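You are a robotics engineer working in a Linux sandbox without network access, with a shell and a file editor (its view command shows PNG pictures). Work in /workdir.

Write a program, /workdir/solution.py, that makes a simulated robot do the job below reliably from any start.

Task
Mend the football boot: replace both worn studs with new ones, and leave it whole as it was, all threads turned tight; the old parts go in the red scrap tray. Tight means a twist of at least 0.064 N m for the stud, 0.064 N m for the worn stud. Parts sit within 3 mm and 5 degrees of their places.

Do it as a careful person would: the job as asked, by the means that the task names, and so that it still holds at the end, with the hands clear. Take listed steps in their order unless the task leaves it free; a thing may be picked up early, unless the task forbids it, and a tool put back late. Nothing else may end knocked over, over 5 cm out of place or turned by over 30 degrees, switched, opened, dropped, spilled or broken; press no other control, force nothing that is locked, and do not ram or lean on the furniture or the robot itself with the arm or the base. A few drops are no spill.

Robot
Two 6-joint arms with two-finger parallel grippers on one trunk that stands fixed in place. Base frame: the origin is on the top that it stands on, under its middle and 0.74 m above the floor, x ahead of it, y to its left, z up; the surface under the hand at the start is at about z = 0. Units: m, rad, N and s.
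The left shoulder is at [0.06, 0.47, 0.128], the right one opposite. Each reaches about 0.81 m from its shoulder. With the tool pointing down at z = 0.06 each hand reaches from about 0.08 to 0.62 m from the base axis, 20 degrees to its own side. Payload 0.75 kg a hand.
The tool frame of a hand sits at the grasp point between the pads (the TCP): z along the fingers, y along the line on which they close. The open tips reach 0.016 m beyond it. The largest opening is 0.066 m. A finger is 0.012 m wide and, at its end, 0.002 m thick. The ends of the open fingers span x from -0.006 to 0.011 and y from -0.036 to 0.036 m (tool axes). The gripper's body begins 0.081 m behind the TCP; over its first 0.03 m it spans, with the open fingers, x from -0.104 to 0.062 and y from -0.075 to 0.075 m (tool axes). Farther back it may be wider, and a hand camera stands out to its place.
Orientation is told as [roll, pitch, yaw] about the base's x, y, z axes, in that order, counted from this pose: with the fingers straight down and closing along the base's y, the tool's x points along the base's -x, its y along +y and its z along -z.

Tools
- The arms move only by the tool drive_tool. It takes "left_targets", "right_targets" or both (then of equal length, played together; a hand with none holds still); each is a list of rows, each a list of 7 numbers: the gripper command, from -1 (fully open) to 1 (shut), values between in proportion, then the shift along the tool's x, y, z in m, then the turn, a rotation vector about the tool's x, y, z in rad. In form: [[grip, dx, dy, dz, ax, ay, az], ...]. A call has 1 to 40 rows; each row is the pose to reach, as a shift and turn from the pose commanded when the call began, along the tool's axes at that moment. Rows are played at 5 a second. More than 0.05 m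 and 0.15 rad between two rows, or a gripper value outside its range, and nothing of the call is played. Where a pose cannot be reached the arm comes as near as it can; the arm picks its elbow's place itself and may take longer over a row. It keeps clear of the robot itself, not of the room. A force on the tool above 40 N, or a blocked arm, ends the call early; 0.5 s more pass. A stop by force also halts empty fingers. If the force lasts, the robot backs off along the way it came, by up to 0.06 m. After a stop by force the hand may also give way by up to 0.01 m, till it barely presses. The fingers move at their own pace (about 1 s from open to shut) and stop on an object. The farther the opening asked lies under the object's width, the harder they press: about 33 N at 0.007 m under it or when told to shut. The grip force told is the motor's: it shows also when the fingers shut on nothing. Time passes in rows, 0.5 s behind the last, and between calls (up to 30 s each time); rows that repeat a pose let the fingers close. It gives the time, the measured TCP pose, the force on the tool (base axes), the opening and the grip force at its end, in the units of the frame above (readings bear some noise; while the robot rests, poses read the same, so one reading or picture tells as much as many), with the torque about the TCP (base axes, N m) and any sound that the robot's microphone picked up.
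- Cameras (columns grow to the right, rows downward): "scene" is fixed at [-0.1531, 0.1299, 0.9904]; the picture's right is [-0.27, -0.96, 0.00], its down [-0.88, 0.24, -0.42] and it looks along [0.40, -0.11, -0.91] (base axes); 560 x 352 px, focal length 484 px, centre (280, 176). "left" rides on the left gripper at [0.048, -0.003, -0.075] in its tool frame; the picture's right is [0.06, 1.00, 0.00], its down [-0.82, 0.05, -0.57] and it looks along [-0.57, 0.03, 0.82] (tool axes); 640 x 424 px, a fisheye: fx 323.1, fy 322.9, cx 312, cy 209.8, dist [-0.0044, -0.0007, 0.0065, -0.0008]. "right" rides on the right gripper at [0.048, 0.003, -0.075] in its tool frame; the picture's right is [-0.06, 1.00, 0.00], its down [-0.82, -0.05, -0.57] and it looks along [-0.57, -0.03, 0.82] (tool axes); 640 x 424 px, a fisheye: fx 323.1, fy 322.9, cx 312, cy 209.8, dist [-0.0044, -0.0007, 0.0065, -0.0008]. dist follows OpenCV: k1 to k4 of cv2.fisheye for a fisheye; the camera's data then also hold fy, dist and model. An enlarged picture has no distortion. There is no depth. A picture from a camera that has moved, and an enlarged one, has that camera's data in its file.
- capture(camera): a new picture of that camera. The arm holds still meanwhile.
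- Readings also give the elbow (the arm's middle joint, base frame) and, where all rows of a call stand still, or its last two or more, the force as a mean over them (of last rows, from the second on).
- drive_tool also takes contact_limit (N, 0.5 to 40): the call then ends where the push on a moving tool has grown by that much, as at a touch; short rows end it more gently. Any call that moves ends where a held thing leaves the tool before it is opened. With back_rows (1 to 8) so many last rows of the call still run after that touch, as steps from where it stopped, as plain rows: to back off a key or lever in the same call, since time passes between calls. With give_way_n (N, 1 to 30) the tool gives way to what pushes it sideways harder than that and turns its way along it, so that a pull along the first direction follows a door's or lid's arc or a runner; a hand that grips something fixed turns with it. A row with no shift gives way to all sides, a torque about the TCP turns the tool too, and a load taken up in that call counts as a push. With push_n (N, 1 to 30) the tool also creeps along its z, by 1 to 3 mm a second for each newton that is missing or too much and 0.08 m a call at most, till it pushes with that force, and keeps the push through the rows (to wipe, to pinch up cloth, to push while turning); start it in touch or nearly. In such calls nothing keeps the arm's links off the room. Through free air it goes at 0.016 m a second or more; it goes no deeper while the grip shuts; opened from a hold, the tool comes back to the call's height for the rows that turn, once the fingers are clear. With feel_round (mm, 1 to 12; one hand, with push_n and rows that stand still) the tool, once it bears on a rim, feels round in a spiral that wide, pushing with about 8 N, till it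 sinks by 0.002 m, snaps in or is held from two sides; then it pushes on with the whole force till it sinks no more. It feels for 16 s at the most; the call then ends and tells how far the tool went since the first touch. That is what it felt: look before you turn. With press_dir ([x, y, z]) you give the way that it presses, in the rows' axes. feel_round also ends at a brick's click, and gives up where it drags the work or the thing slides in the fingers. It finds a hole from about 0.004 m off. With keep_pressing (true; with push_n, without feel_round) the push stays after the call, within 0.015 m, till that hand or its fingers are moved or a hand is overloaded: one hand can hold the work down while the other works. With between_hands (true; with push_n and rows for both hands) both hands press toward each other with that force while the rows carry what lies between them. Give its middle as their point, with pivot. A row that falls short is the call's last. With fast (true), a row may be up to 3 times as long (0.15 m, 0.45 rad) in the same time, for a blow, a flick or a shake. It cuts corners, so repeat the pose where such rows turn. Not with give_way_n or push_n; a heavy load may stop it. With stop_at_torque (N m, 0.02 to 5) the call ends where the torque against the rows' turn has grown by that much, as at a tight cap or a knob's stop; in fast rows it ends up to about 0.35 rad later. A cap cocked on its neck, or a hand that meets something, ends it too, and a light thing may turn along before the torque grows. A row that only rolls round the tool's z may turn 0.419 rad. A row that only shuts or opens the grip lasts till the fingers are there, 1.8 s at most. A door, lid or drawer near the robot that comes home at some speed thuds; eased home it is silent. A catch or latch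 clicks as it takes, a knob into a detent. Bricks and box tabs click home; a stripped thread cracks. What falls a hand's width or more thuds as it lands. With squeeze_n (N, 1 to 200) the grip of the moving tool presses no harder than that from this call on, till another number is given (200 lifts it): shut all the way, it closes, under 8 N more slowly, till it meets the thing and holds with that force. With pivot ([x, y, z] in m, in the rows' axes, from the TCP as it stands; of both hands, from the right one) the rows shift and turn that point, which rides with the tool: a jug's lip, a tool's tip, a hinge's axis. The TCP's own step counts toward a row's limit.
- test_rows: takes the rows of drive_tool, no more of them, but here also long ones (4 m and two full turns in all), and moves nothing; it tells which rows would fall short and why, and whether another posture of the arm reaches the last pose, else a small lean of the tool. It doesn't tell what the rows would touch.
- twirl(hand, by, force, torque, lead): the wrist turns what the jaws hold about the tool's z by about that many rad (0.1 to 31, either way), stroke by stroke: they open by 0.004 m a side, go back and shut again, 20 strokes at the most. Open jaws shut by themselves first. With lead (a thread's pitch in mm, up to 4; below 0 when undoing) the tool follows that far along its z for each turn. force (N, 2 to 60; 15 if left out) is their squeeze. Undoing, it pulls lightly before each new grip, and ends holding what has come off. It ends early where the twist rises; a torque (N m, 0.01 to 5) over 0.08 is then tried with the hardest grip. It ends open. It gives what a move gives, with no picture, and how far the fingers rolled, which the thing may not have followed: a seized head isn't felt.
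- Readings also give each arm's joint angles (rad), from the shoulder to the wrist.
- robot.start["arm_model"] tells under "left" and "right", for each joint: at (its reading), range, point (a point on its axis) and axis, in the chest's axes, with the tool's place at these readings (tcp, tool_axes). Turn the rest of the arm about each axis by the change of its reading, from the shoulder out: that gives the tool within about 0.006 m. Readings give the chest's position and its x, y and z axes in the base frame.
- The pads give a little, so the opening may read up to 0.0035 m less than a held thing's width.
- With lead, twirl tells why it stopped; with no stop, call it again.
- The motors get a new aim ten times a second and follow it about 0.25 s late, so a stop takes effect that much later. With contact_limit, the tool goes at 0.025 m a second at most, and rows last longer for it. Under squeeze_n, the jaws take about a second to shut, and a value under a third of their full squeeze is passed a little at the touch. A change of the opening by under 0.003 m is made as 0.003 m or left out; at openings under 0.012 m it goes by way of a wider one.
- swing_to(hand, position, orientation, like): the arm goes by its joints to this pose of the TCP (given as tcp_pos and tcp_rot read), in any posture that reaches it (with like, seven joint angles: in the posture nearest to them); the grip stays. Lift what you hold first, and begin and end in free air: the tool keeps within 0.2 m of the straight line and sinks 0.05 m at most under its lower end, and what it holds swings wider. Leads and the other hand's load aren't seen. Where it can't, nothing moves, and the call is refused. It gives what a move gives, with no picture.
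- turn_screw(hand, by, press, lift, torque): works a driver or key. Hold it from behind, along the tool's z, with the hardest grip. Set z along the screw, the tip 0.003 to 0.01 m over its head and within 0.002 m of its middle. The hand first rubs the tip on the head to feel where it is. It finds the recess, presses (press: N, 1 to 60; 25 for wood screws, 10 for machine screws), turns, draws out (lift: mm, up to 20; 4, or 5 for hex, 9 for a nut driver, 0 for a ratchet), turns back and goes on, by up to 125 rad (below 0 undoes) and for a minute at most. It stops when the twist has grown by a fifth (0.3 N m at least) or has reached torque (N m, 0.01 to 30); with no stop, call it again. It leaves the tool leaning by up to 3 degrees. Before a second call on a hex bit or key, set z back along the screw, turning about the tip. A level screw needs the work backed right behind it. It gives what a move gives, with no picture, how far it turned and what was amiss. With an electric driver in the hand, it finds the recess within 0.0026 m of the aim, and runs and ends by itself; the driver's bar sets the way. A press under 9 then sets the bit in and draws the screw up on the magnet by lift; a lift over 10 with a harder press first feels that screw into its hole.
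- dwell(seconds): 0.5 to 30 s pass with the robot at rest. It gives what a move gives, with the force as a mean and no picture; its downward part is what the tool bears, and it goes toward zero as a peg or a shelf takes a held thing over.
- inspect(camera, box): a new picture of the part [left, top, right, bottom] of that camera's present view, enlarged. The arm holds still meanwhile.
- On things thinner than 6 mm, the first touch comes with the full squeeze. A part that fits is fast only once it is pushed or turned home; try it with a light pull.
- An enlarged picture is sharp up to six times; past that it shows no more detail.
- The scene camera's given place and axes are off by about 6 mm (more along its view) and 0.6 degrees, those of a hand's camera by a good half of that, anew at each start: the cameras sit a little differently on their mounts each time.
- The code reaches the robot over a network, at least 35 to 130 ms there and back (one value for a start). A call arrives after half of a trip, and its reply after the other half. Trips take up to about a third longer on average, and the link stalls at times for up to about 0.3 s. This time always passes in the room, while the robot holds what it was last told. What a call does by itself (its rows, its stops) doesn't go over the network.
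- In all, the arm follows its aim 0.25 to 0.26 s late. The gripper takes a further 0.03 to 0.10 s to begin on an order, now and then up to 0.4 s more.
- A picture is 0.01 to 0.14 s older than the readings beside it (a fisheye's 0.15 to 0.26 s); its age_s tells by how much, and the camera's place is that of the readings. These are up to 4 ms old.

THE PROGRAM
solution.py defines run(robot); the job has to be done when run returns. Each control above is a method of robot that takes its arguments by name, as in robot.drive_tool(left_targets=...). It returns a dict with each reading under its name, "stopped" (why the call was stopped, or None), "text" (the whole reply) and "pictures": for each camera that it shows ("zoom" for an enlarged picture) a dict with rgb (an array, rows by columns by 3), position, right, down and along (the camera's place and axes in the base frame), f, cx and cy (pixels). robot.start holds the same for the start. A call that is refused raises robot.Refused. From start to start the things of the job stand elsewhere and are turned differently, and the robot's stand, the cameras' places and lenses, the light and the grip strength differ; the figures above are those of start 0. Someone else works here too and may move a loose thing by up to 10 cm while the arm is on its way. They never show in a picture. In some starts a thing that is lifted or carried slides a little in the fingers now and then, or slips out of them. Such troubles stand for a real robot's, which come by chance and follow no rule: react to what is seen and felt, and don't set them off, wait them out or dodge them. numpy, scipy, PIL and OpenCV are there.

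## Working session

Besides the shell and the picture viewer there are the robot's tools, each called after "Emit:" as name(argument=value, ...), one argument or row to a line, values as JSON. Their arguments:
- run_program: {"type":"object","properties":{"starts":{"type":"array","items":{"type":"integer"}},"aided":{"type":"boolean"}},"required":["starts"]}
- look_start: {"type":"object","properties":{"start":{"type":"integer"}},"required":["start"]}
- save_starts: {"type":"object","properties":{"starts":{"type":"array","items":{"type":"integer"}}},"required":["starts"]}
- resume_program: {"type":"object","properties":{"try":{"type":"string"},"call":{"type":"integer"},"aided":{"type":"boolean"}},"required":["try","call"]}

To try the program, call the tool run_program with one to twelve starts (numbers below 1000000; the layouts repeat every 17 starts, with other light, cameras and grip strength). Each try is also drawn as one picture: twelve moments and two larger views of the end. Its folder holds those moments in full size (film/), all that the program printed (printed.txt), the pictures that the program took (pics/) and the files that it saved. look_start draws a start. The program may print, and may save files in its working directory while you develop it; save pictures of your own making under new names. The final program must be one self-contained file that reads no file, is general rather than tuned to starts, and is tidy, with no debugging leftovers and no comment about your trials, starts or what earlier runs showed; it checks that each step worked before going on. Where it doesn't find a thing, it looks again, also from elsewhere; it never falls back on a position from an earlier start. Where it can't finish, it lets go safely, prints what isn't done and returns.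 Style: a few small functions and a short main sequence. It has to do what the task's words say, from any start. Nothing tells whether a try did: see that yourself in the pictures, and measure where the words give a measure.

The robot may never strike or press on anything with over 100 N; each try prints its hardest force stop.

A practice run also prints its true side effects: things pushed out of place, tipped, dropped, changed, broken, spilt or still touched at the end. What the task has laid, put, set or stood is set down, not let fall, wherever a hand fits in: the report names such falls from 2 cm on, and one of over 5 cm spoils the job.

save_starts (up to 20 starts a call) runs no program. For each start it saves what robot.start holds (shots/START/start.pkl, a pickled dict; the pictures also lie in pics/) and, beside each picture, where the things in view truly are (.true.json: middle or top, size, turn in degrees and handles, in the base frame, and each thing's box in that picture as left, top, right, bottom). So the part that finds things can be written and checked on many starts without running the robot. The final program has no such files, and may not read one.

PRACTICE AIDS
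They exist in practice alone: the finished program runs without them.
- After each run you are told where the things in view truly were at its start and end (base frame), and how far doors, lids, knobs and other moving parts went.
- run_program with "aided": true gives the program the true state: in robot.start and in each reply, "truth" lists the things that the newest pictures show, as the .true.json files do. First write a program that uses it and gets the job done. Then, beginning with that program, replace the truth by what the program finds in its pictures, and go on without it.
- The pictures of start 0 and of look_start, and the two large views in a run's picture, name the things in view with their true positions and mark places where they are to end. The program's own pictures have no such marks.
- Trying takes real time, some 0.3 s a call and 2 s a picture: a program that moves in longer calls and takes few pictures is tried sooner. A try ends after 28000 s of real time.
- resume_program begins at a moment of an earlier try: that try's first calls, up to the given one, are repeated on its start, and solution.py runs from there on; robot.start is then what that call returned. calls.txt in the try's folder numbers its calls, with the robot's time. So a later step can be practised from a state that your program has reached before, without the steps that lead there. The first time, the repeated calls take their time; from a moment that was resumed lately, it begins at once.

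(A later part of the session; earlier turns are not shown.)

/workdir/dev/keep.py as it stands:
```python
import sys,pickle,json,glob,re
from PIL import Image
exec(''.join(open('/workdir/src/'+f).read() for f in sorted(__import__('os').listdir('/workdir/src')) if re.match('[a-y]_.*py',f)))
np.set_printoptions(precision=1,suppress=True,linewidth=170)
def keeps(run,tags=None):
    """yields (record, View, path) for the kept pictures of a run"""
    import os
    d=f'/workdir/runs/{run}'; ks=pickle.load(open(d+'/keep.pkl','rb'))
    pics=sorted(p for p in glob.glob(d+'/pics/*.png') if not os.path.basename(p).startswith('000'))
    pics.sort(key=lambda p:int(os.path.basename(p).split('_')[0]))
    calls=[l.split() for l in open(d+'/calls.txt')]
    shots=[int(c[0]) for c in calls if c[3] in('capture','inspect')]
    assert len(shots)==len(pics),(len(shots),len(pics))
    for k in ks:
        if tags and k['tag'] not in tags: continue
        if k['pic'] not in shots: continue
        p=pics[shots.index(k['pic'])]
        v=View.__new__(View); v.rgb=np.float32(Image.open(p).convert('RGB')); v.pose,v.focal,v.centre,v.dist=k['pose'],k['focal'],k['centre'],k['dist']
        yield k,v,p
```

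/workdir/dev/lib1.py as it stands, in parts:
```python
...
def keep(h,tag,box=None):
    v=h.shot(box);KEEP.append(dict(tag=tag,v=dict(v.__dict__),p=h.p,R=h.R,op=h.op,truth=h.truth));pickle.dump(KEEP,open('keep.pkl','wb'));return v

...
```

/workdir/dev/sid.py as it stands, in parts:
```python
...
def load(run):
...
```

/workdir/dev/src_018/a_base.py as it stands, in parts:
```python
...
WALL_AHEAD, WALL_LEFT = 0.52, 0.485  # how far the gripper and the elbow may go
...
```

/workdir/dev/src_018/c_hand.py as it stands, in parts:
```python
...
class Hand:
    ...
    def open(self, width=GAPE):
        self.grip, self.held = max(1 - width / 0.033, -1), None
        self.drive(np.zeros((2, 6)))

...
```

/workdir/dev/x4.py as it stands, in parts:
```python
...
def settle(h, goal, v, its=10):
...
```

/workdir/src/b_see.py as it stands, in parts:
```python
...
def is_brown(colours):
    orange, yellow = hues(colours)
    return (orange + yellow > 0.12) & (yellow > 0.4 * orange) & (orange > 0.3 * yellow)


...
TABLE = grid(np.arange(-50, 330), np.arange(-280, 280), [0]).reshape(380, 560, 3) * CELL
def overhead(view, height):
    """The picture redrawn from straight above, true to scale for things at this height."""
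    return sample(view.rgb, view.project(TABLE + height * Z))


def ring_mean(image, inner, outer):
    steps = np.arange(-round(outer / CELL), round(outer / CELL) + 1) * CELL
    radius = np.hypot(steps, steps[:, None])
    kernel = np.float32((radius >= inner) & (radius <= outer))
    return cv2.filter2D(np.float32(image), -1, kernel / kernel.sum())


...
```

```bash
cd /workdir && cat > dev/tsy.py <<'EOF'
exec(open('/workdir/dev/keep.py').read())
def specks(view):
    image = overhead(view, 0.008)
    edges = cv2.morphologyEx(np.log(image + 20), cv2.MORPH_GRADIENT, np.ones((2, 2))).max(2) > TH
    edges = cv2.morphologyEx(np.uint8(edges), cv2.MORPH_CLOSE, np.ones((3, 3)))
    shade = image.min(2)
    bare = ring_mean(shade > 0.5 * np.percentile(shade[shade > 0], 75), 0.014, 0.02) > 0.6
    out = []
    for box, middle in zip(*cv2.connectedComponentsWithStats(edges)[2:]):
        if 20 < box[4] and 5 < min(box[2:4]) and max(box[2:4]) < 18:
            j, i = middle.astype(int)
            if bare[i, j] and 0.03 < TABLE[i, j, 0] < WALL_AHEAD: out.append((TABLE[i, j], box[2:]))
    return out
TH=float(sys.argv[1])
for r in sorted(glob.glob('/workdir/runs/017_*'))+sorted(glob.glob('/workdir/runs/018_*'))[:4]:
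    for k,v,p in keeps(r.split('/')[-1],['stray','scene','find_block','find_tray','sockets'] if '018' in r else ['stray','scene']):
        T=[k['truth']] if k['tag']=='stray' else [t for t in k.get('truth',[]) if t['name']=='stud' and 'centre' in t and 0<t['centre'][2]<0.03]
        out=[]
        for q,b in specks(v):
            d=min([norm(q[:2]-t['centre'][:2]) for t in T],default=1)
            out.append(str(b)+('*%.0f'%(d*1e3) if d<0.025 else '@%d,%d'%tuple(q[:2]*1e3)))
        if T or out: print(r[-11:],k['tag'],p[-9:-4],len(T),out)
EOF
python3 dev/tsy.py 0.15; echo; python3 dev/tsy.py 0.11
```

```text
/017_start0 stray right 1 []
/017_start0 scene scene 1 ['[ 6  6 29]@332,-342']
/017_start1 scene scene 0 ['[ 7  7 42]@164,-302', '[ 7  8 42]@360,-290']
017_start11 stray right 1 ['[ 15  13 126]*2']
017_start16 stray right 1 ['[ 13  11 108]*12']
/017_start2 stray right 1 ['[13 11 99]*3']
/017_start2 scene scene 1 ['[ 11  12 106]*14', '[ 8 11 34]@238,-290', '[ 6  6 27]@242,-236', '[ 6  7 28]@312,-402']
/017_start4 stray right 1 ['[ 11  12 103]*5']
/017_start4 scene scene 1 ['[ 7  7 39]@214,-274', '[ 11  13 101]*6']
/017_start5 stray right 1 ['[ 14  10 107]*7']
/017_start5 stray right 1 ['[ 12  14 126]*3']
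/017_start5 scene scene 2 ['[ 15  12 123]*11', '[ 6  6 25]@348,-246', '[13  8 28]*21', '[ 10  14 114]*11']
/017_start6 stray right 1 ['[ 13  12 107]*4']
/017_start6 scene scene 1 ['[ 8  7 46]@108,-340', '[ 6  6 26]@318,-286', '[13 12 93]*4']
/017_start7 stray right 1 ['[ 14  11 116]*5']
/017_start7 scene scene 1 ['[13 11 84]*1', '[ 6  6 25]@302,-160', '[12 16 38]@344,-230']
/018_start0 sockets right 0 ['[ 17  15 178]@360,-330']
/018_start0 sockets right 0 ['[ 17  13 160]@318,-246', '[ 6 14 25]@336,-328']
/018_start0 find_tray scene 0 ['[ 12  13 115]@296,-240', '[ 13  12 121]@310,-288', '[16  6 26]@328,-230']
/018_start0 sockets right 0 ['[ 7  7 41]@306,-142']
/018_start0 find_block scene 0 ['[ 12  13 122]@296,-240', '[ 13  12 120]@310,-290']
/018_start0 find_block right 0 ['[ 15  13 148]@302,-238', '[ 15  13 151]@322,-290']
/018_start0 sockets right 0 ['[ 7  6 35]@302,-136']
/018_start0 sockets right 0 ['[ 7 17 22]@290,-182', '[ 17  13 146]@336,-288']
/018_start0 sockets right 0 ['[ 16  13 149]@334,-298']
/018_start0 find_tray scene 0 ['[ 12  14 127]@308,-292']
/018_start0 sockets _left 0 ['[ 6  6 26]@316,-246']
/018_start0 sockets right 0 ['[ 6  7 37]@236,50', '[ 6  6 26]@312,-250', '[ 17  13 160]@334,-304']
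/018_start0 find_block scene 0 ['[ 13  14 127]@308,-292']
/018_start0 find_block right 0 ['[ 14  13 139]@322,-290']
/018_start0 sockets right 0 ['[ 7  7 42]@242,54']
/018_start1 sockets right 0 ['[ 8  8 45]@282,-78']
/018_start1 sockets right 0 ['[ 7  7 40]@276,-82']
/018_start1 find_tray _left 0 ['[11  8 56]@492,-162']
/018_start1 sockets right 0 ['[ 8  7 45]@316,122']
/018_start1 sockets right 0 ['[ 7  6 37]@318,120']
/018_start1 sockets right 0 ['[ 7  7 38]@316,116']
018_start10 sockets right 0 ['[ 15  13 134]@274,-184']
018_start10 sockets right 0 ['[ 17  13 146]@270,-190']
018_start10 sockets right 0 ['[ 8  7 45]@254,-46', '[ 16  12 153]@270,-188']
018_start10 find_block scene 0 ['[ 12  13 100]@248,-186']
018_start10 sockets right 0 ['[ 7  7 43]@252,-46', '[ 17  13 146]@266,-194']
018_start10 sockets right 0 ['[ 17  13 150]@266,-196']
018_start10 sockets right 0 ['[ 17  13 156]@268,-194']
018_start10 sockets right 0 ['[ 17  13 156]@268,-196', '[ 7  8 41]@262,166']
018_start10 sockets right 0 ['[ 7  7 39]@256,162']
018_start12 sockets _left 0 ['[ 16  13 150]@248,-230']
018_start12 sockets _left 0 ['[ 16  15 165]@252,-246', '[ 16  14 155]@256,-192']
018_start12 sockets right 0 ['[ 7  7 44]@128,-60']
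018_start12 sockets right 0 ['[ 7  7 42]@134,-56']
018_start12 sockets right 0 ['[13  6 26]@282,-264']
018_start12 sockets _left 0 ['[ 16  14 156]@254,-190']
018_start12 sockets _left 0 ['[ 17  14 154]@256,-200']
018_start12 sockets _left 0 ['[ 16  14 155]@260,-200']
018_start12 sockets right 0 ['[ 7  7 43]@220,132']
018_start12 sockets right 0 ['[ 7  7 39]@222,136', '[13  6 25]@282,-260']
018_start12 sockets right 0 ['[14  6 31]@282,-264']

/017_start0 stray right 1 ['[ 7  9 38]@334,-342']
/017_start0 scene scene 1 ['[ 6  6 30]@292,-240', '[ 7  8 39]@330,-342']
/017_start1 scene scene 0 ['[ 7  8 48]@164,-302', '[ 7  8 45]@360,-290']
017_start11 stray right 1 ['[ 16  13 151]*2']
017_start16 stray right 1 ['[ 14  13 132]*12']
/017_start2 stray right 1 ['[ 14  12 122]*3']
/017_start2 scene scene 1 ['[ 13  13 131]*13', '[11 13 64]@236,-292', '[ 8  6 33]@242,-236', '[ 7  7 39]@312,-404']
/017_start4 stray right 1 ['[ 14  15 144]*5']
/017_start4 scene scene 1 ['[ 6  6 24]@102,-220', '[ 6 10 21]@158,220', '[ 8  8 49]@214,-274', '[ 11  14 108]*6']
/017_start5 stray right 1 ['[ 15  13 128]*8']
/017_start5 stray right 1 ['[ 13  16 144]*3']
/017_start5 scene scene 2 ['[ 15  12 139]*11', '[ 7  6 33]@348,-244', '[ 6  6 29]@354,-296', '[ 12  15 130]*11']
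/017_start6 stray right 1 ['[ 6  6 24]@320,-272', '[ 14  13 117]*4']
/017_start6 scene scene 1 ['[ 8  7 47]@108,-340', '[ 8 10 44]@294,-240', '[10  8 42]@316,-288', '[ 14  13 140]*2']
/017_start7 stray right 1 ['[ 15  13 141]*5']
/017_start7 scene scene 1 ['[ 14  12 101]*1', '[ 6  6 28]@302,-160']
/018_start0 find_tray scene 0 ['[ 15  17 155]@296,-240', '[ 13  14 137]@310,-290']
/018_start0 sockets _left 0 ['[12 13 33]@310,72']
/018_start0 sockets right 0 ['[ 8  7 46]@306,-142']
/018_start0 find_block scene 0 ['[ 15  17 149]@296,-240', '[ 13  14 138]@310,-290']
/018_start0 find_block right 0 ['[ 16  13 161]@302,-238']
/018_start0 sockets right 0 ['[ 7  7 40]@302,-136']
/018_start0 find_tray scene 0 ['[ 6  6 26]@292,-242', '[ 16  14 156]@308,-292']
/018_start0 sockets _left 0 ['[ 6  6 29]@316,-246']
/018_start0 sockets right 0 ['[ 8  7 41]@236,50', '[ 6  6 28]@312,-250']
/018_start0 find_block scene 0 ['[ 6  9 31]@290,-242', '[ 15  14 155]@308,-292']
/018_start0 find_block right 0 ['[ 17  14 169]@322,-292']
/018_start0 sockets right 0 ['[ 7  7 42]@242,54']
/018_start0 sockets right 0 ['[ 6  6 26]@310,-250']
/018_start1 find_tray _left 0 ['[12  6 31]@214,78', '[ 9  9 34]@294,434', '[16 10 27]@322,122', '[ 7  9 32]@414,-130']
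/018_start1 sockets right 0 ['[ 8  8 52]@282,-78']
/018_start1 sockets right 0 ['[ 8  7 46]@276,-82']
/018_start1 find_tray _left 0 ['[ 8 10 31]@258,150', '[11  9 76]@492,-162']
/018_start1 sockets right 0 ['[ 8  7 46]@316,122']
/018_start1 sockets right 0 ['[ 7  7 42]@318,120']
/018_start1 sockets right 0 ['[ 7  7 40]@316,116']
018_start10 sockets right 0 ['[ 17  14 181]@274,-180']
018_start10 sockets right 0 ['[ 8  7 49]@254,-46']
018_start10 find_block scene 0 ['[ 17  15 134]@248,-186']
018_start10 sockets right 0 ['[ 6 11 35]@248,-244', '[ 7  7 44]@252,-46']
018_start10 sockets right 0 ['[ 6  7 28]@252,-246']
018_start10 sockets right 0 ['[ 7  6 26]@254,-246', '[ 17  14 181]@268,-194', '[ 8  8 45]@262,166']
018_start10 find_block scene 0 ['[ 8 13 35]@230,-238', '[ 14  13 134]@248,-188']
018_start10 sockets right 0 ['[ 7 12 35]@246,-242', '[ 8  7 45]@256,162']
018_start10 sockets right 0 ['[ 7 11 32]@250,-244', '[ 6  8 29]@264,-192', '[ 6 17 28]@274,-128']
018_start12 sockets right 0 ['[ 8  7 48]@130,-60']
018_start12 find_block right 0 ['[ 6  8 35]@314,-558']
018_start12 sockets right 0 ['[ 8  8 49]@134,-56']
018_start12 sockets _left 0 ['[ 6  6 26]@250,-248']
018_start12 sockets _left 0 ['[ 17  17 179]@260,-200']
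018_start12 sockets right 0 ['[ 7  7 43]@220,132']
018_start12 sockets right 0 ['[ 7  7 43]@222,136', '[ 6  6 31]@250,-186']
018_start12 sockets right 0 ['[ 6  6 24]@248,-244']
018_start12 sockets _left 0 ['[ 6  6 26]@254,-246']
```

```bash
cd /workdir && cat > dev/tsy.py <<'EOF'
exec(open('/workdir/dev/keep.py').read())
def specks(view):
    image = overhead(view, 0.008)
    shade = image.min(2)
    bare = ring_mean((shade > 0.4 * np.percentile(shade[shade > 0], 75)) & ~is_brown(image), 0.014, 0.02) > BARE
    steps = cv2.morphologyEx(np.log(image + 20), cv2.MORPH_GRADIENT, np.ones((2, 2))).max(2) > TH
    big = cv2.morphologyEx(np.log(np.float32(cv2.medianBlur(np.uint8(image), 15)) + 20), cv2.MORPH_GRADIENT, np.ones((3, 3))).max(2) > 0.2
    edges = cv2.morphologyEx(np.uint8(steps & ~big), cv2.MORPH_CLOSE, np.ones((3, 3)))
    edges = cv2.morphologyEx(edges, cv2.MORPH_OPEN, np.ones((5, 5)))
    out = []
    for box, middle in zip(*cv2.connectedComponentsWithStats(edges)[2:]):
        if 55 < box[4] and max(box[2:4]) < 18:
            j, i = middle.astype(int)
            if bare[i, j] and 0.03 < TABLE[i, j, 0] < WALL_AHEAD: out.append((TABLE[i, j], box[2:]))
    return out
TH=float(sys.argv[1]); BARE=0.6
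for r in sorted(glob.glob('/workdir/runs/017_*'))+sorted(glob.glob('/workdir/runs/018_*')):
    for k,v,p in keeps(r.split('/')[-1],['stray','scene','find_block','find_tray','sockets'] if '018' in r else ['stray','scene']):
        T=[k['truth']] if k['tag']=='stray' else [t for t in k.get('truth',[]) if t['name']=='stud' and 'centre' in t and 0<t['centre'][2]<0.03]
        out=[]
        for q,b in specks(v):
            d=min([norm(q[:2]-t['centre'][:2]) for t in T],default=1)
            out.append(str(b)+('*%.0f'%(d*1e3) if d<0.025 else '@%d,%d'%tuple(q[:2]*1e3)))
        if T or out: print(r[-11:],k['tag'],p[-9:-4],len(T),out)
EOF
python3 dev/tsy.py 0.13
```

```text
/017_start0 stray right 1 ['[ 13  11 111]*1']
/017_start0 scene scene 1 ['[ 12  13 120]@234,48', '[ 8 10 70]@248,-212', '[13  7 72]@268,-304', '[ 17  16 180]@348,-116', '[ 12  10 104]*13']
/017_start1 scene scene 0 ['[ 13  14 127]@286,140', '[ 11  14 123]@322,-54']
017_start11 stray right 1 ['[ 14  11 128]*4']
017_start16 stray right 1 ['[ 12  11 113]*12']
/017_start2 stray right 1 ['[ 12  10 104]*3', '[ 8 10 61]@268,-128']
/017_start2 scene scene 1 ['[12  9 85]@154,50', '[ 11  11 108]*16', '[ 14  13 144]@236,100', '[ 15  14 157]@324,-78']
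/017_start4 stray right 1 ['[ 12  11 108]*5']
/017_start4 scene scene 1 ['[ 15  13 151]@196,-98', '[ 13  15 150]@324,60', '[10 12 98]*8']
/017_start5 stray right 1 ['[ 12  10 106]*7']
/017_start5 stray right 1 ['[ 11  12 117]*3']
/017_start5 scene scene 2 ['[ 13  11 125]*11', '[ 13  12 130]@242,-128', '[ 11  14 127]@332,48', '[ 10  13 122]*9']
/017_start6 stray right 1 ['[ 13  11 106]*4']
/017_start6 scene scene 1 ['[ 11  13 110]@254,70', '[ 10  12 100]*4']
/017_start7 stray right 1 ['[ 13  10 115]*5']
/017_start7 scene scene 1 ['[ 16  13 148]@202,166', '[10 10 86]*1', '[ 17  16 220]@326,18']
/018_start0 sockets right 0 ['[ 9  9 74]@134,36', '[ 10  14 114]@186,-28', '[ 14  15 165]@380,-116']
/018_start0 sockets right 0 ['[10 10 91]@106,58', '[ 8 13 79]@164,-10', '[ 13  15 165]@180,120', '[ 8 12 83]@330,-200', '[10  7 59]@342,-92']
/018_start0 find_tray scene 0 ['[ 10  12 102]@234,48', '[ 9 13 94]@252,-212', '[15  8 84]@270,-294', '[ 16  15 182]@348,-116']
/018_start0 sockets _left 0 ['[ 10  15 122]@110,52', '[11 12 93]@156,-14', '[ 7 10 60]@170,-40', '[ 9 11 91]@318,-192']
/018_start0 sockets right 0 ['[ 9  9 70]@116,56', '[10 11 65]@174,-12', '[ 8  8 57]@292,-164', '[  8  17 123]@334,-198']
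/018_start0 find_block scene 0 ['[ 11  13 111]@236,48', '[10  9 80]@250,-214', '[15  8 85]@270,-296', '[ 17  15 192]@348,-116']
/018_start0 sockets right 0 ['[ 6 10 56]@124,52', '[11 13 87]@172,-6', '[12  9 99]@184,116', '[ 13  15 117]@314,12', '[ 8 13 95]@332,-200', '[ 9 13 80]@368,-84']
/018_start0 sockets right 0 ['[ 9  9 65]@128,86', '[ 9 13 92]@170,2', '[ 8  8 58]@202,146', '[ 6 13 77]@328,-192']
/018_start0 sockets right 0 ['[10 12 98]@110,56', '[ 9 12 91]@162,-10', '[ 17   8 107]@196,126', '[ 16  16 164]@354,-94']
/018_start0 sockets right 0 ['[ 8 11 82]@166,-6', '[ 15  12 119]@360,-88']
/018_start0 find_tray scene 0 ['[ 13  13 131]@234,46', '[ 8 10 72]@248,-216', '[ 16  14 171]@270,-4', '[ 16  13 195]@344,-120']
/018_start0 sockets _left 0 ['[ 7 12 78]@36,34', '[10 11 68]@138,-16', '[ 6 10 57]@168,-22', '[ 8  9 58]@258,-146', '[ 15  16 177]@284,-166']
/018_start0 sockets right 0 ['[ 10  13 109]@114,52', '[ 8 11 58]@168,-16', '[ 17   9 113]@258,64', '[ 17  15 194]@288,-158', '[ 8 12 92]@324,-202', '[ 10  14 110]@348,-110', '[ 7 11 69]@366,-94']
/018_start0 find_block scene 0 ['[ 12  12 103]@236,48', '[ 8 10 71]@248,-216', '[ 16  13 190]@346,-120']
/018_start0 find_block right 0 ['[ 10  14 107]@222,98']
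/018_start0 sockets right 0 ['[ 9 13 79]@172,-10', '[11  8 81]@186,112', '[ 9 10 65]@206,128', '[10  8 56]@262,62', '[ 16  15 113]@316,14', '[  8  16 113]@334,-202']
/018_start0 sockets right 0 ['[11 10 88]@102,60', '[ 8 11 80]@156,-12', '[ 13   9 106]@172,120', '[10 11 65]@234,54']
/018_start0 sockets right 0 ['[11 14 90]@110,58', '[10  9 77]@198,130', '[ 12  12 111]@234,54', '[12 10 99]@258,64']
/018_start1 sockets right 0 ['[ 15  13 124]@222,184', '[ 12  14 137]@238,98']
/018_start1 sockets right 0 ['[ 13  13 141]@226,102', '[ 17  17 182]@314,210', '[ 13  16 158]@350,-72']
/018_start1 find_tray scene 0 ['[10 12 77]@150,-160', '[ 13  10 108]@214,46', '[14  9 83]@290,140', '[ 10  13 108]@320,-54']
/018_start1 sockets _left 0 ['[ 13  12 138]@188,154', '[ 11  15 134]@204,72']
/018_start1 find_tray _left 0 ['[ 11  12 122]@194,224', '[ 9 15 99]@222,174', '[10  8 68]@242,206', '[ 6 12 69]@346,16', '[ 10  12 101]@366,-90']
/018_start1 find_tray _left 0 ['[ 9 15 88]@212,174', '[15  6 80]@238,46', '[ 8  8 61]@358,-84']
/018_start1 sockets right 0 ['[ 12  14 146]@228,106', '[ 15  14 124]@354,-68']
/018_start1 find_block scene 0 ['[ 13  14 137]@286,140', '[ 12  13 132]@320,-56']
/018_start1 sockets right 0 ['[ 12  12 105]@216,176', '[ 11  13 129]@224,96', '[ 14  17 184]@342,-70', '[12  8 81]@376,46']
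/018_start1 sockets right 0 ['[13 12 85]@208,184', '[ 12  12 121]@220,102', '[ 16  15 187]@266,-82', '[ 16  17 180]@308,206', '[ 12  13 145]@338,-68']
/018_start1 sockets right 0 ['[ 7 14 91]@218,194', '[ 11  14 134]@228,100', '[ 13  12 113]@348,-72']
/018_start1 sockets _left 0 ['[11 10 92]@174,110', '[ 12  11 102]@200,148', '[ 10  13 111]@218,66', '[11  6 62]@244,-92']
/018_start1 find_tray scene 0 ['[ 12  12 108]@288,138', '[ 11  14 126]@320,-56']
/018_start1 sockets _left 0 ['[13  9 97]@188,166', '[ 12  13 128]@208,84', '[11  6 64]@216,18', '[ 13  15 154]@252,-104']
/018_start1 find_tray _left 0 ['[ 8 16 89]@206,178', '[ 14  16 169]@296,46', '[10 16 94]@312,20', '[11  8 78]@324,-70', '[ 6 10 60]@334,4', '[10 11 92]@354,-72', '[14 10 91]@392,36', '[11  8 70]@418,-38', '[11 12 92]@446,-62', '[ 8  8 56]@492,-162', '[12  9 87]@504,-122']
/018_start1 find_tray _left 0 ['[ 13  11 109]@324,-64']
/018_start1 sockets right 0 ['[ 15  17 148]@214,186', '[ 13  10 108]@220,102', '[ 14  14 161]@268,-82', '[12 11 99]@346,-74']
/018_start1 find_block scene 0 ['[ 12  12 106]@288,138', '[ 10  13 119]@320,-56']
/018_start1 find_block right 0 ['[ 8 11 85]@48,-362']
/018_start1 sockets right 0 ['[12 12 83]@212,186', '[ 13  10 112]@224,100', '[ 16  14 143]@316,206', '[ 14  17 185]@344,-70']
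/018_start1 find_block scene 0 ['[ 12  12 107]@288,138', '[15  6 78]@304,82', '[ 11  14 134]@318,-56']
/018_start1 find_block right 0 ['[ 8 11 85]@48,-362']
/018_start1 sockets right 0 ['[10 11 77]@220,92', '[ 12  11 121]@268,-86', '[ 12  17 168]@342,-70', '[15  6 80]@336,118']
/018_start1 sockets right 0 ['[13 11 89]@210,188', '[ 12  13 125]@224,100', '[ 13  13 141]@268,-86', '[ 14  16 161]@346,-72']
/018_start1 sockets _left 0 ['[ 12  13 135]@190,160', '[ 14   9 102]@214,14']
018_start10 sockets right 0 ['[13  9 97]@148,222', '[ 8  9 64]@240,-136', '[ 14   9 102]@252,308', '[ 13  16 152]@338,-18']
018_start10 sockets right 0 ['[ 12  10 106]@168,126', '[ 17  17 181]@244,248', '[ 9  9 71]@238,-144']
018_start10 find_tray scene 0 ['[ 12  11 105]@226,158', '[ 12  13 135]@284,-30']
018_start10 sockets _left 0 ['[ 14  13 153]@138,166', '[  9  14 101]@158,84', '[13  8 67]@182,-8']
018_start10 sockets right 0 ['[ 6 13 69]@142,204', '[ 13  11 115]@166,130', '[ 7  9 60]@238,-142', '[ 14  17 210]@320,-22']
018_start10 find_block scene 0 ['[ 9  7 57]@138,120', '[ 12  11 105]@226,158', '[ 13  13 139]@284,-30']
018_start10 sockets right 0 ['[ 13   9 103]@138,208', '[ 15  17 143]@244,250', '[ 8 10 68]@236,-148']
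018_start10 sockets right 0 ['[12 10 95]@136,212', '[ 9  9 72]@164,122', '[ 8 12 80]@238,-148', '[ 14  14 149]@246,-52', '[ 14  10 111]@246,242']
018_start10 sockets right 0 ['[14  8 98]@140,208', '[ 11  13 127]@174,124', '[ 7 10 64]@240,-146', '[ 17  15 184]@250,-54']
018_start10 sockets _left 0 ['[ 12  13 111]@142,176']
018_start10 find_tray scene 0 ['[ 11  12 103]@226,158', '[ 12  14 140]@284,-30']
018_start10 sockets _left 0 ['[11 10 82]@140,182', '[ 12  14 128]@166,104', '[11  7 69]@180,32', '[10  7 59]@204,-60', '[ 12  13 110]@226,-154', '[ 14  17 153]@246,222']
018_start10 sockets right 0 ['[ 7 10 65]@142,204', '[ 13  15 167]@172,130', '[ 8 10 71]@238,-150', '[ 12  12 122]@252,-50', '[ 14  16 196]@324,-24']
018_start10 find_block scene 0 ['[ 12  12 108]@226,158', '[13  7 69]@252,104', '[ 13  14 151]@284,-30']
018_start10 sockets right 0 ['[ 11  12 105]@138,204', '[ 13  15 154]@168,124', '[ 16  17 150]@238,244', '[10 12 92]@234,-146', '[ 12  11 125]@244,-50']
018_start10 sockets right 0 ['[13  7 84]@134,210', '[ 12  10 101]@164,126', '[ 10  15 110]@240,-146', '[ 12  14 148]@250,-52']
018_start10 sockets _left 0 ['[ 12  12 114]@160,96', '[ 12  14 118]@228,-82']
018_start12 sockets right 0 ['[  9  12 100]@126,138', '[ 9 10 73]@190,-54', '[ 10  14 112]@220,-140', '[13  9 91]@220,-62']
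018_start12 sockets _left 0 ['[ 6 12 66]@52,-332', '[ 12  12 112]@148,132', '[ 15  13 135]@158,218', '[ 15  12 125]@208,-64']
018_start12 find_tray scene 0 ['[ 9  9 72]@106,112', '[ 17   8 108]@258,360']
018_start12 sockets _left 0 ['[11  7 70]@122,16', '[10  8 72]@124,52', '[ 13  12 119]@142,122', '[10 11 86]@202,-74', '[ 17  14 190]@258,198']
018_start12 sockets right 0 ['[ 8 11 79]@130,130', '[14  7 84]@190,-60', '[ 17  10 110]@220,-70', '[ 16  16 202]@240,214']
018_start12 find_block scene 0 ['[10 11 87]@106,112', '[15  8 95]@258,362']
018_start12 sockets right 0 ['[10  7 59]@104,-42', '[ 9 12 98]@132,132', '[ 13  11 109]@196,-62', '[ 17  10 114]@222,-66', '[ 17  15 152]@242,210']
018_start12 sockets right 0 ['[ 12  14 122]@132,130', '[ 13  14 140]@144,216', '[ 13  12 113]@200,-66', '[ 10  14 103]@212,-152', '[ 9  7 56]@226,-60']
018_start12 sockets _left 0 ['[ 7 16 95]@50,-346', '[15  7 89]@130,98', '[ 13  14 134]@146,130', '[ 16  12 123]@158,214', '[ 8  9 58]@222,-42']
018_start12 sockets _left 0 ['[ 7 13 84]@48,-362', '[16  7 98]@122,46', '[ 13  14 139]@140,124', '[ 14  13 151]@152,208', '[12 11 98]@200,-78', '[ 7 12 70]@212,-52', '[11  6 60]@212,-154', '[13  9 76]@224,-78']
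018_start12 find_tray scene 0 ['[ 8 10 74]@106,114']
018_start12 sockets _left 0 ['[17  7 98]@116,-42', '[ 15   8 108]@128,58', '[12  6 64]@128,94', '[ 13  12 106]@142,120', '[ 14  14 162]@158,204', '[ 15  10 118]@204,-74', '[ 8 10 67]@218,-156', '[12  9 85]@224,284']
018_start12 find_tray _left 0 ['[ 17   7 104]@224,144']
018_start12 find_tray _left 0 ['[ 12  15 144]@194,358', '[ 9 11 90]@228,188']
018_start12 sockets right 0 ['[ 10  14 109]@112,-62', '[ 9 13 99]@128,134', '[ 15  13 153]@136,222', '[ 11  13 104]@140,-30', '[ 15  14 120]@216,-64', '[10  6 59]@210,-150', '[ 14  10 109]@246,212']
018_start12 find_block scene 0 ['[ 9 10 80]@106,114', '[11  7 67]@258,358']
018_start12 sockets right 0 ['[12  8 88]@112,58', '[ 16  13 136]@120,-54', '[12  9 92]@128,138', '[ 7 12 80]@138,218', '[10 11 87]@194,-58', '[ 9 13 98]@214,-146', '[ 17   9 100]@220,-60', '[11  6 61]@244,134']
018_start12 sockets right 0 ['[12  7 70]@110,52', '[ 7 10 69]@124,132', '[ 12  15 119]@144,218', '[ 8  9 67]@194,-66', '[ 10  16 118]@216,-150']
018_start12 sockets _left 0 ['[ 13  14 130]@150,126', '[ 14  12 142]@164,210', '[ 13  15 159]@248,118']
018_start14 sockets right 0 ['[ 17  12 139]@170,-82', '[10 11 99]@278,96', '[11 14 94]@354,156']
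018_start14 sockets right 0 ['[ 11  11 105]@288,78', '[ 12  14 142]@362,130']
018_start14 find_tray scene 0 ['[ 11  15 128]@414,90']
018_start14 sockets _left 0 ['[ 12  11 113]@290,60', '[ 13  13 115]@362,110']
018_start14 find_tray _left 0 ['[10 10 70]@168,28']
018_start14 find_tray _left 0 ['[ 13  14 103]@166,26']
018_start14 sockets right 0 ['[ 9  8 64]@182,-92', '[13  9 85]@202,-104', '[11 11 99]@290,86', '[10  7 60]@374,142']
018_start14 find_block scene 0 ['[ 11  14 123]@414,90']
018_start14 sockets right 0 ['[ 11  11 105]@286,80', '[12  9 90]@302,-74', '[ 13  12 125]@354,132']
018_start14 sockets right 0 ['[12 10 95]@288,96', '[ 17  10 138]@344,18', '[10  8 72]@370,146']
018_start14 sockets right 0 ['[ 14  11 125]@288,82', '[10  7 61]@368,134']
018_start14 sockets _left 0 ['[  9  13 102]@152,-40', '[ 13  11 127]@286,62', '[ 13  14 145]@352,114', '[ 17  17 184]@416,38']
018_start14 sockets _left 0 ['[ 6 16 96]@54,-382', '[ 12  11 116]@286,62', '[ 11  14 126]@354,114']
018_start14 sockets _left 0 ['[ 6 16 94]@50,-382', '[ 12  12 110]@194,-126', '[ 12  11 115]@284,64', '[ 14  13 147]@352,116', '[ 16  17 190]@418,40']
018_start14 sockets _left 0 ['[ 6 17 94]@54,-382', '[ 16  12 131]@194,-126', '[ 13  11 128]@286,64', '[ 13  15 160]@354,116', '[ 16  17 190]@420,40']
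018_start16 sockets right 0 ['[ 7 12 75]@308,236', '[ 9  7 59]@328,246', '[12  8 78]@424,284', '[ 14   9 113]@508,-8']
018_start16 sockets right 0 ['[ 11  16 129]@368,120', '[10  8 71]@428,270', '[11  9 78]@444,246']
018_start16 sockets right 0 ['[10 12 86]@328,200', '[10  8 65]@438,244']
018_start16 sockets right 0 ['[ 7 10 62]@326,198', '[ 7 11 61]@364,116', '[ 8  8 56]@418,236', '[13  9 90]@418,264', '[11  9 83]@436,244']
018_start16 sockets right 0 ['[12 14 85]@368,120', '[ 15  10 123]@420,-64', '[ 12  17 123]@434,240']
/018_start2 sockets right 0 ['[10 13 91]@144,108', '[ 7  9 58]@178,32', '[13 11 95]@362,-86']
/018_start2 sockets right 0 ['[ 11  12 103]@130,106', '[ 8 12 69]@170,28', '[ 17  16 158]@334,-100']
/018_start2 find_tray scene 0 ['[ 9  8 61]@150,50', '[ 17  14 140]@180,2', '[ 14  13 144]@236,100', '[ 14  14 162]@324,-78']
/018_start2 sockets _left 0 ['[10 12 95]@156,70', '[10 10 79]@160,6', '[11 10 60]@166,94', '[ 6 11 62]@190,-4']
/018_start2 sockets right 0 ['[11  9 93]@124,120', '[ 9  9 62]@158,40', '[10  7 62]@226,166']
/018_start2 find_block scene 0 ['[10  6 56]@60,-552', '[12 10 94]@154,46', '[ 13  13 133]@236,100', '[ 14  14 151]@324,-78']
/018_start2 sockets right 0 ['[10 10 86]@130,108', '[13  8 86]@208,156', '[ 9  8 57]@232,156', '[12 12 88]@324,-98', '[ 7 10 63]@344,-80']
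/018_start2 sockets right 0 ['[ 8  8 60]@128,108', '[ 14   9 101]@206,156', '[ 17  12 157]@252,-126', '[11  6 62]@348,-92']
/018_start2 sockets right 0 ['[11 10 96]@126,108', '[ 12  13 123]@330,-106', '[ 17   9 104]@354,-102']
/018_start2 sockets _left 0 ['[ 11  14 117]@142,64', '[10 11 78]@168,-12', '[ 17  15 116]@236,122']
/018_start2 find_tray scene 0 ['[12  5 60]@62,-550', '[ 14  16 154]@236,96']
/018_start2 sockets _left 0 ['[10  8 60]@110,50', '[ 8 11 69]@170,-2']
/018_start2 find_tray _left 0 ['[ 9 11 84]@290,282']
/018_start2 sockets right 0 ['[10  9 82]@126,114', '[ 8 12 84]@164,36', '[ 15  10 112]@208,158', '[ 9  7 56]@230,162', '[ 15  12 146]@252,-130', '[ 17  11 127]@344,-88']
/018_start2 find_block scene 0 ['[ 14  16 152]@236,96']
/018_start2 sockets right 0 ['[ 9  9 74]@128,106', '[ 8 11 61]@168,30', '[13  8 94]@206,148', '[11  9 83]@228,152', '[ 14  12 142]@248,-138', '[ 7 11 67]@318,-102', '[ 15  11 103]@340,-94']
/018_start2 sockets right 0 ['[11  9 84]@134,110', '[ 8 11 73]@172,30', '[10  8 67]@238,158', '[ 10  12 110]@328,-100', '[ 7  9 58]@352,-88']
/018_start2 sockets _left 0 ['[ 10  14 117]@142,72', '[ 14   9 110]@220,116', '[10  7 63]@242,124', '[ 11  16 105]@272,46']
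/018_start4 sockets right 0 ['[ 17  14 124]@126,-56', '[10  9 66]@156,-166', '[ 14  11 128]@210,28', '[ 13  14 102]@266,96']
/018_start4 sockets right 0 ['[12 10 82]@120,-60', '[ 13  11 104]@148,-174', '[ 13  14 135]@258,90']
/018_start4 find_tray scene 0 ['[ 13  15 129]@198,-102', '[ 13  15 152]@324,58']
/018_start4 sockets _left 0 ['[ 6 17 86]@54,-394', '[ 17   8 102]@96,-170', '[13  7 78]@158,-226', '[ 14  10 128]@212,-18', '[ 11  13 117]@270,44']
/018_start4 find_tray _left 0 ['[10  6 59]@148,378', '[ 16  13 130]@158,242', '[ 16  16 144]@248,94']
/018_start4 sockets right 0 ['[ 9  8 62]@92,-94', '[14 11 99]@132,-198', '[ 12  13 111]@208,36', '[ 15  15 138]@264,104']
/018_start4 find_block scene 0 ['[ 13  15 130]@198,-102', '[ 13  14 147]@322,58']
/018_start4 sockets right 0 ['[10  7 65]@76,-124', '[13  8 89]@84,-180', '[12  9 70]@92,-96', '[12 10 91]@126,-56', '[ 17  17 157]@160,-174', '[ 13  10 115]@202,28', '[12  7 75]@250,-122', '[ 13  12 124]@256,92']
/018_start4 sockets right 0 ['[ 17  15 166]@136,-530', '[ 13  16 110]@158,-162', '[ 12  10 104]@198,30', '[ 13  13 141]@252,94', '[10  8 68]@314,36', '[ 17  11 133]@334,34']
/018_start4 sockets right 0 ['[ 8 11 70]@38,-362', '[ 13  10 114]@200,26', '[ 13  15 159]@256,92']
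/018_start4 sockets right 0 ['[11 11 93]@150,-166', '[ 15  15 121]@164,-184', '[ 13   9 106]@200,30', '[ 14  15 154]@254,92', '[ 17  17 202]@328,36']
/018_start4 find_tray scene 0 ['[ 15  16 161]@198,-100', '[ 12  15 143]@322,58']
/018_start4 sockets _left 0 ['[ 17  13 161]@78,-162', '[ 8  8 60]@88,-122', '[12 10 86]@142,-208', '[13  8 96]@192,-8', '[11 11 90]@248,52', '[ 17  13 140]@330,-6']
/018_start4 find_tray _left 0 ['[ 11  11 110]@112,252']
/018_start4 find_tray _left 0 ['[10  7 66]@150,384']
/018_start4 sockets right 0 ['[ 7  9 63]@50,-358', '[ 14  12 108]@94,-94', '[10 12 93]@158,-164', '[ 14  11 125]@210,34', '[ 13  14 121]@262,104']
/018_start4 find_block scene 0 ['[ 15  15 159]@198,-102', '[ 12  14 138]@322,58']
/018_start4 find_block right 0 ['[ 7  9 59]@216,132']
/018_start4 sockets right 0 ['[ 12  10 102]@200,26', '[12 11 91]@252,94', '[13  7 80]@252,-130']
/018_start4 sockets right 0 ['[ 5 13 65]@38,-356', '[11  7 66]@78,-182', '[11 12 72]@90,-94', '[12 11 88]@122,-58', '[10 10 79]@140,-520', '[ 13  10 111]@200,28', '[ 14  14 164]@258,94']
/018_start4 sockets right 0 ['[11 10 72]@126,-56', '[ 12   9 102]@202,26', '[ 14  13 151]@256,90']
/018_start5 sockets right 0 ['[ 14  12 124]@208,56', '[ 14  13 147]@256,128']
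/018_start5 sockets right 0 ['[ 13  13 107]@190,-168', '[ 14  10 118]@216,38', '[ 14  12 113]@262,110']
/018_start5 find_tray scene 0 ['[ 13  13 139]@242,-128', '[ 8 12 83]@296,176', '[ 11  14 126]@332,48']
/018_start5 sockets _left 0 ['[ 9  7 61]@110,-552', '[ 12  12 118]@226,50', '[ 15  15 176]@268,124']
/018_start5 sockets right 0 ['[ 9  7 60]@106,-130', '[10 10 87]@186,-166', '[ 13  10 101]@212,36', '[ 14  13 148]@260,108']
/018_start5 find_block scene 0 ['[ 13  13 139]@242,-128', '[ 11  14 129]@332,48']
/018_start5 sockets right 0 ['[10  7 60]@98,-132', '[ 13  12 117]@208,34']
/018_start5 sockets right 0 ['[ 14  17 168]@194,-154', '[11 10 86]@214,44', '[ 13  13 143]@262,116']
/018_start5 sockets right 0 ['[ 13  10 107]@216,40', '[ 14  13 141]@266,112']
/018_start5 sockets right 0 ['[ 12  11 101]@218,42', '[ 14  13 149]@266,114']
/018_start5 find_tray scene 0 ['[ 13  12 126]@242,-128', '[ 10  13 102]@334,48']
/018_start5 sockets _left 0 ['[ 6 14 76]@38,-362', '[ 13  11 107]@208,18', '[13  7 80]@220,-176', '[ 14  11 135]@238,36', '[ 14  13 132]@280,110']
/018_start5 sockets right 0 ['[ 7 11 67]@214,30', '[ 13  14 154]@262,104']
/018_start5 find_block scene 0 ['[ 13  13 133]@242,-128', '[ 10  14 108]@334,48']
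/018_start5 sockets right 0 ['[11 10 70]@112,-102', '[ 12  13 114]@182,-168', '[ 14  13 134]@210,34', '[ 13  14 134]@254,104', '[10  9 65]@308,-22']
/018_start5 sockets right 0 ['[ 14   9 112]@216,32', '[ 13  14 146]@264,104']
/018_start5 sockets right 0 ['[ 9  9 63]@122,-98', '[10 10 60]@188,-158', '[ 13  11 107]@218,38', '[ 14  14 153]@266,110', '[ 17  16 204]@354,60']
/018_start7 sockets right 0 ['[ 8  8 58]@80,168', '[ 15  11 124]@100,200', '[ 14  13 141]@156,132', '[ 8  9 60]@172,252']
/018_start7 sockets right 0 ['[11  8 76]@108,196', '[ 8  9 66]@162,126', '[11  8 78]@200,266']
/018_start7 find_tray scene 0 ['[ 17  14 160]@202,166', '[ 16  16 200]@326,16']
/018_start7 sockets _left 0 ['[ 9 11 80]@106,142', '[  9  14 102]@158,78', '[ 8 11 86]@324,-140', '[11 13 81]@338,-18', '[ 16  13 126]@360,-8']
/018_start7 sockets right 0 ['[12 11 86]@86,166', '[ 14  12 140]@112,194', '[12 11 88]@134,120', '[ 11  10 105]@162,128', '[ 9  9 66]@180,268', '[11  8 78]@200,258']
/018_start7 find_block scene 0 ['[ 17  14 160]@202,166', '[ 15  16 189]@326,18']
/018_start7 sockets right 0 ['[ 13  13 150]@114,188', '[ 15  12 118]@362,40']
/018_start7 sockets right 0 ['[ 17  17 125]@88,166', '[ 15  10 123]@108,198', '[ 12  15 148]@164,130', '[ 13  16 171]@300,-8']
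/018_start7 sockets right 0 ['[10  9 71]@86,168', '[ 12  11 104]@160,128', '[ 13  16 167]@302,-8']
/018_start7 sockets _left 0 ['[ 12  15 153]@104,150', '[ 16  16 136]@166,48', '[ 13  11 118]@168,208', '[12  9 89]@188,218']
/018_start7 find_tray scene 0 ['[ 16  14 159]@202,166', '[ 14   8 101]@282,-28', '[ 17  16 198]@326,18']
/018_start7 sockets _left 0 ['[11 13 98]@98,156', '[11 11 88]@154,88', '[10  9 70]@188,32', '[  9  13 104]@310,-136']
/018_start7 sockets right 0 ['[ 14  12 120]@110,198', '[11  7 66]@130,210', '[ 11  14 128]@300,-8']
/018_start7 find_block scene 0 ['[ 17  13 160]@202,166', '[13 10 77]@248,126', '[14  7 96]@280,-28', '[ 16  16 191]@326,18']
/018_start7 sockets right 0 ['[ 12  13 109]@114,184', '[ 8 15 81]@164,120', '[ 13  13 149]@294,-10', '[ 6 11 61]@324,-130']
/018_start7 sockets right 0 ['[ 14  14 102]@92,164', '[ 16  10 139]@108,204', '[14 13 98]@130,128', '[ 9  7 59]@132,206', '[11 11 85]@156,102', '[ 15  14 138]@304,-10']
/018_start7 sockets _left 0 ['[ 12  15 131]@104,152', '[ 8 12 83]@150,84', '[ 10  16 118]@180,224', '[ 8 10 62]@194,26', '[ 17  10 133]@278,-56']
```

```bash
cd /workdir && cat > dev/sb.py <<'EOF'
import pickle,glob,numpy as np
np.set_printoptions(precision=1,suppress=True,linewidth=170)
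D=[d for f in glob.glob('/workdir/runs/021_*/settle.pkl') for d in pickle.load(open(f,'rb'))]
for v in range(4):
  for kind in('far','near'):
    E=[np.array(d['errs'])*1e3 for d in D if d['v']==v and d['kind']==kind]
    later=np.concatenate([e[1:] for e in E if len(e)>1])
    print(v,kind,len(E),'its',np.mean([len(e)-1 for e in E]).round(1),'below goal p95/max',np.percentile(later[:,2],[95,100]),'above',np.percentile(later[:,2],[5,0]),'lateral',np.percentile(np.hypot(later[:,0],later[:,1]),[50,95,100]))
EOF
python3 dev/sb.py
```

```text
0 far 96 its 6.2 below goal p95/max [ 4.1 11. ] above [ -9.  -17.1] lateral [1.  3.6 5.5]
0 near 96 its 4.6 below goal p95/max [ 4.  10.6] above [-3.  -7.7] lateral [0.9 1.9 3.2]
1 far 96 its 5.9 below goal p95/max [ 3.6 12.2] above [ -7.8 -13.8] lateral [1.  3.7 7. ]
1 near 96 its 4.4 below goal p95/max [2.2 5.8] above [-1.9 -8.2] lateral [0.9 1.9 2.8]
2 far 96 its 4.8 below goal p95/max [3.7 7.8] above [ -4.4 -11. ] lateral [0.9 2.3 3.5]
2 near 96 its 3.8 below goal p95/max [2.1 6.7] above [-1.7 -5.4] lateral [0.9 1.7 2.6]
3 far 96 its 4.0 below goal p95/max [ 2.8 10.1] above [-3.3 -8.9] lateral [0.8 1.8 3.2]
3 near 96 its 3.2 below goal p95/max [2.8 6.1] above [-2.9 -6.9] lateral [0.8 1.7 2.8]
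```

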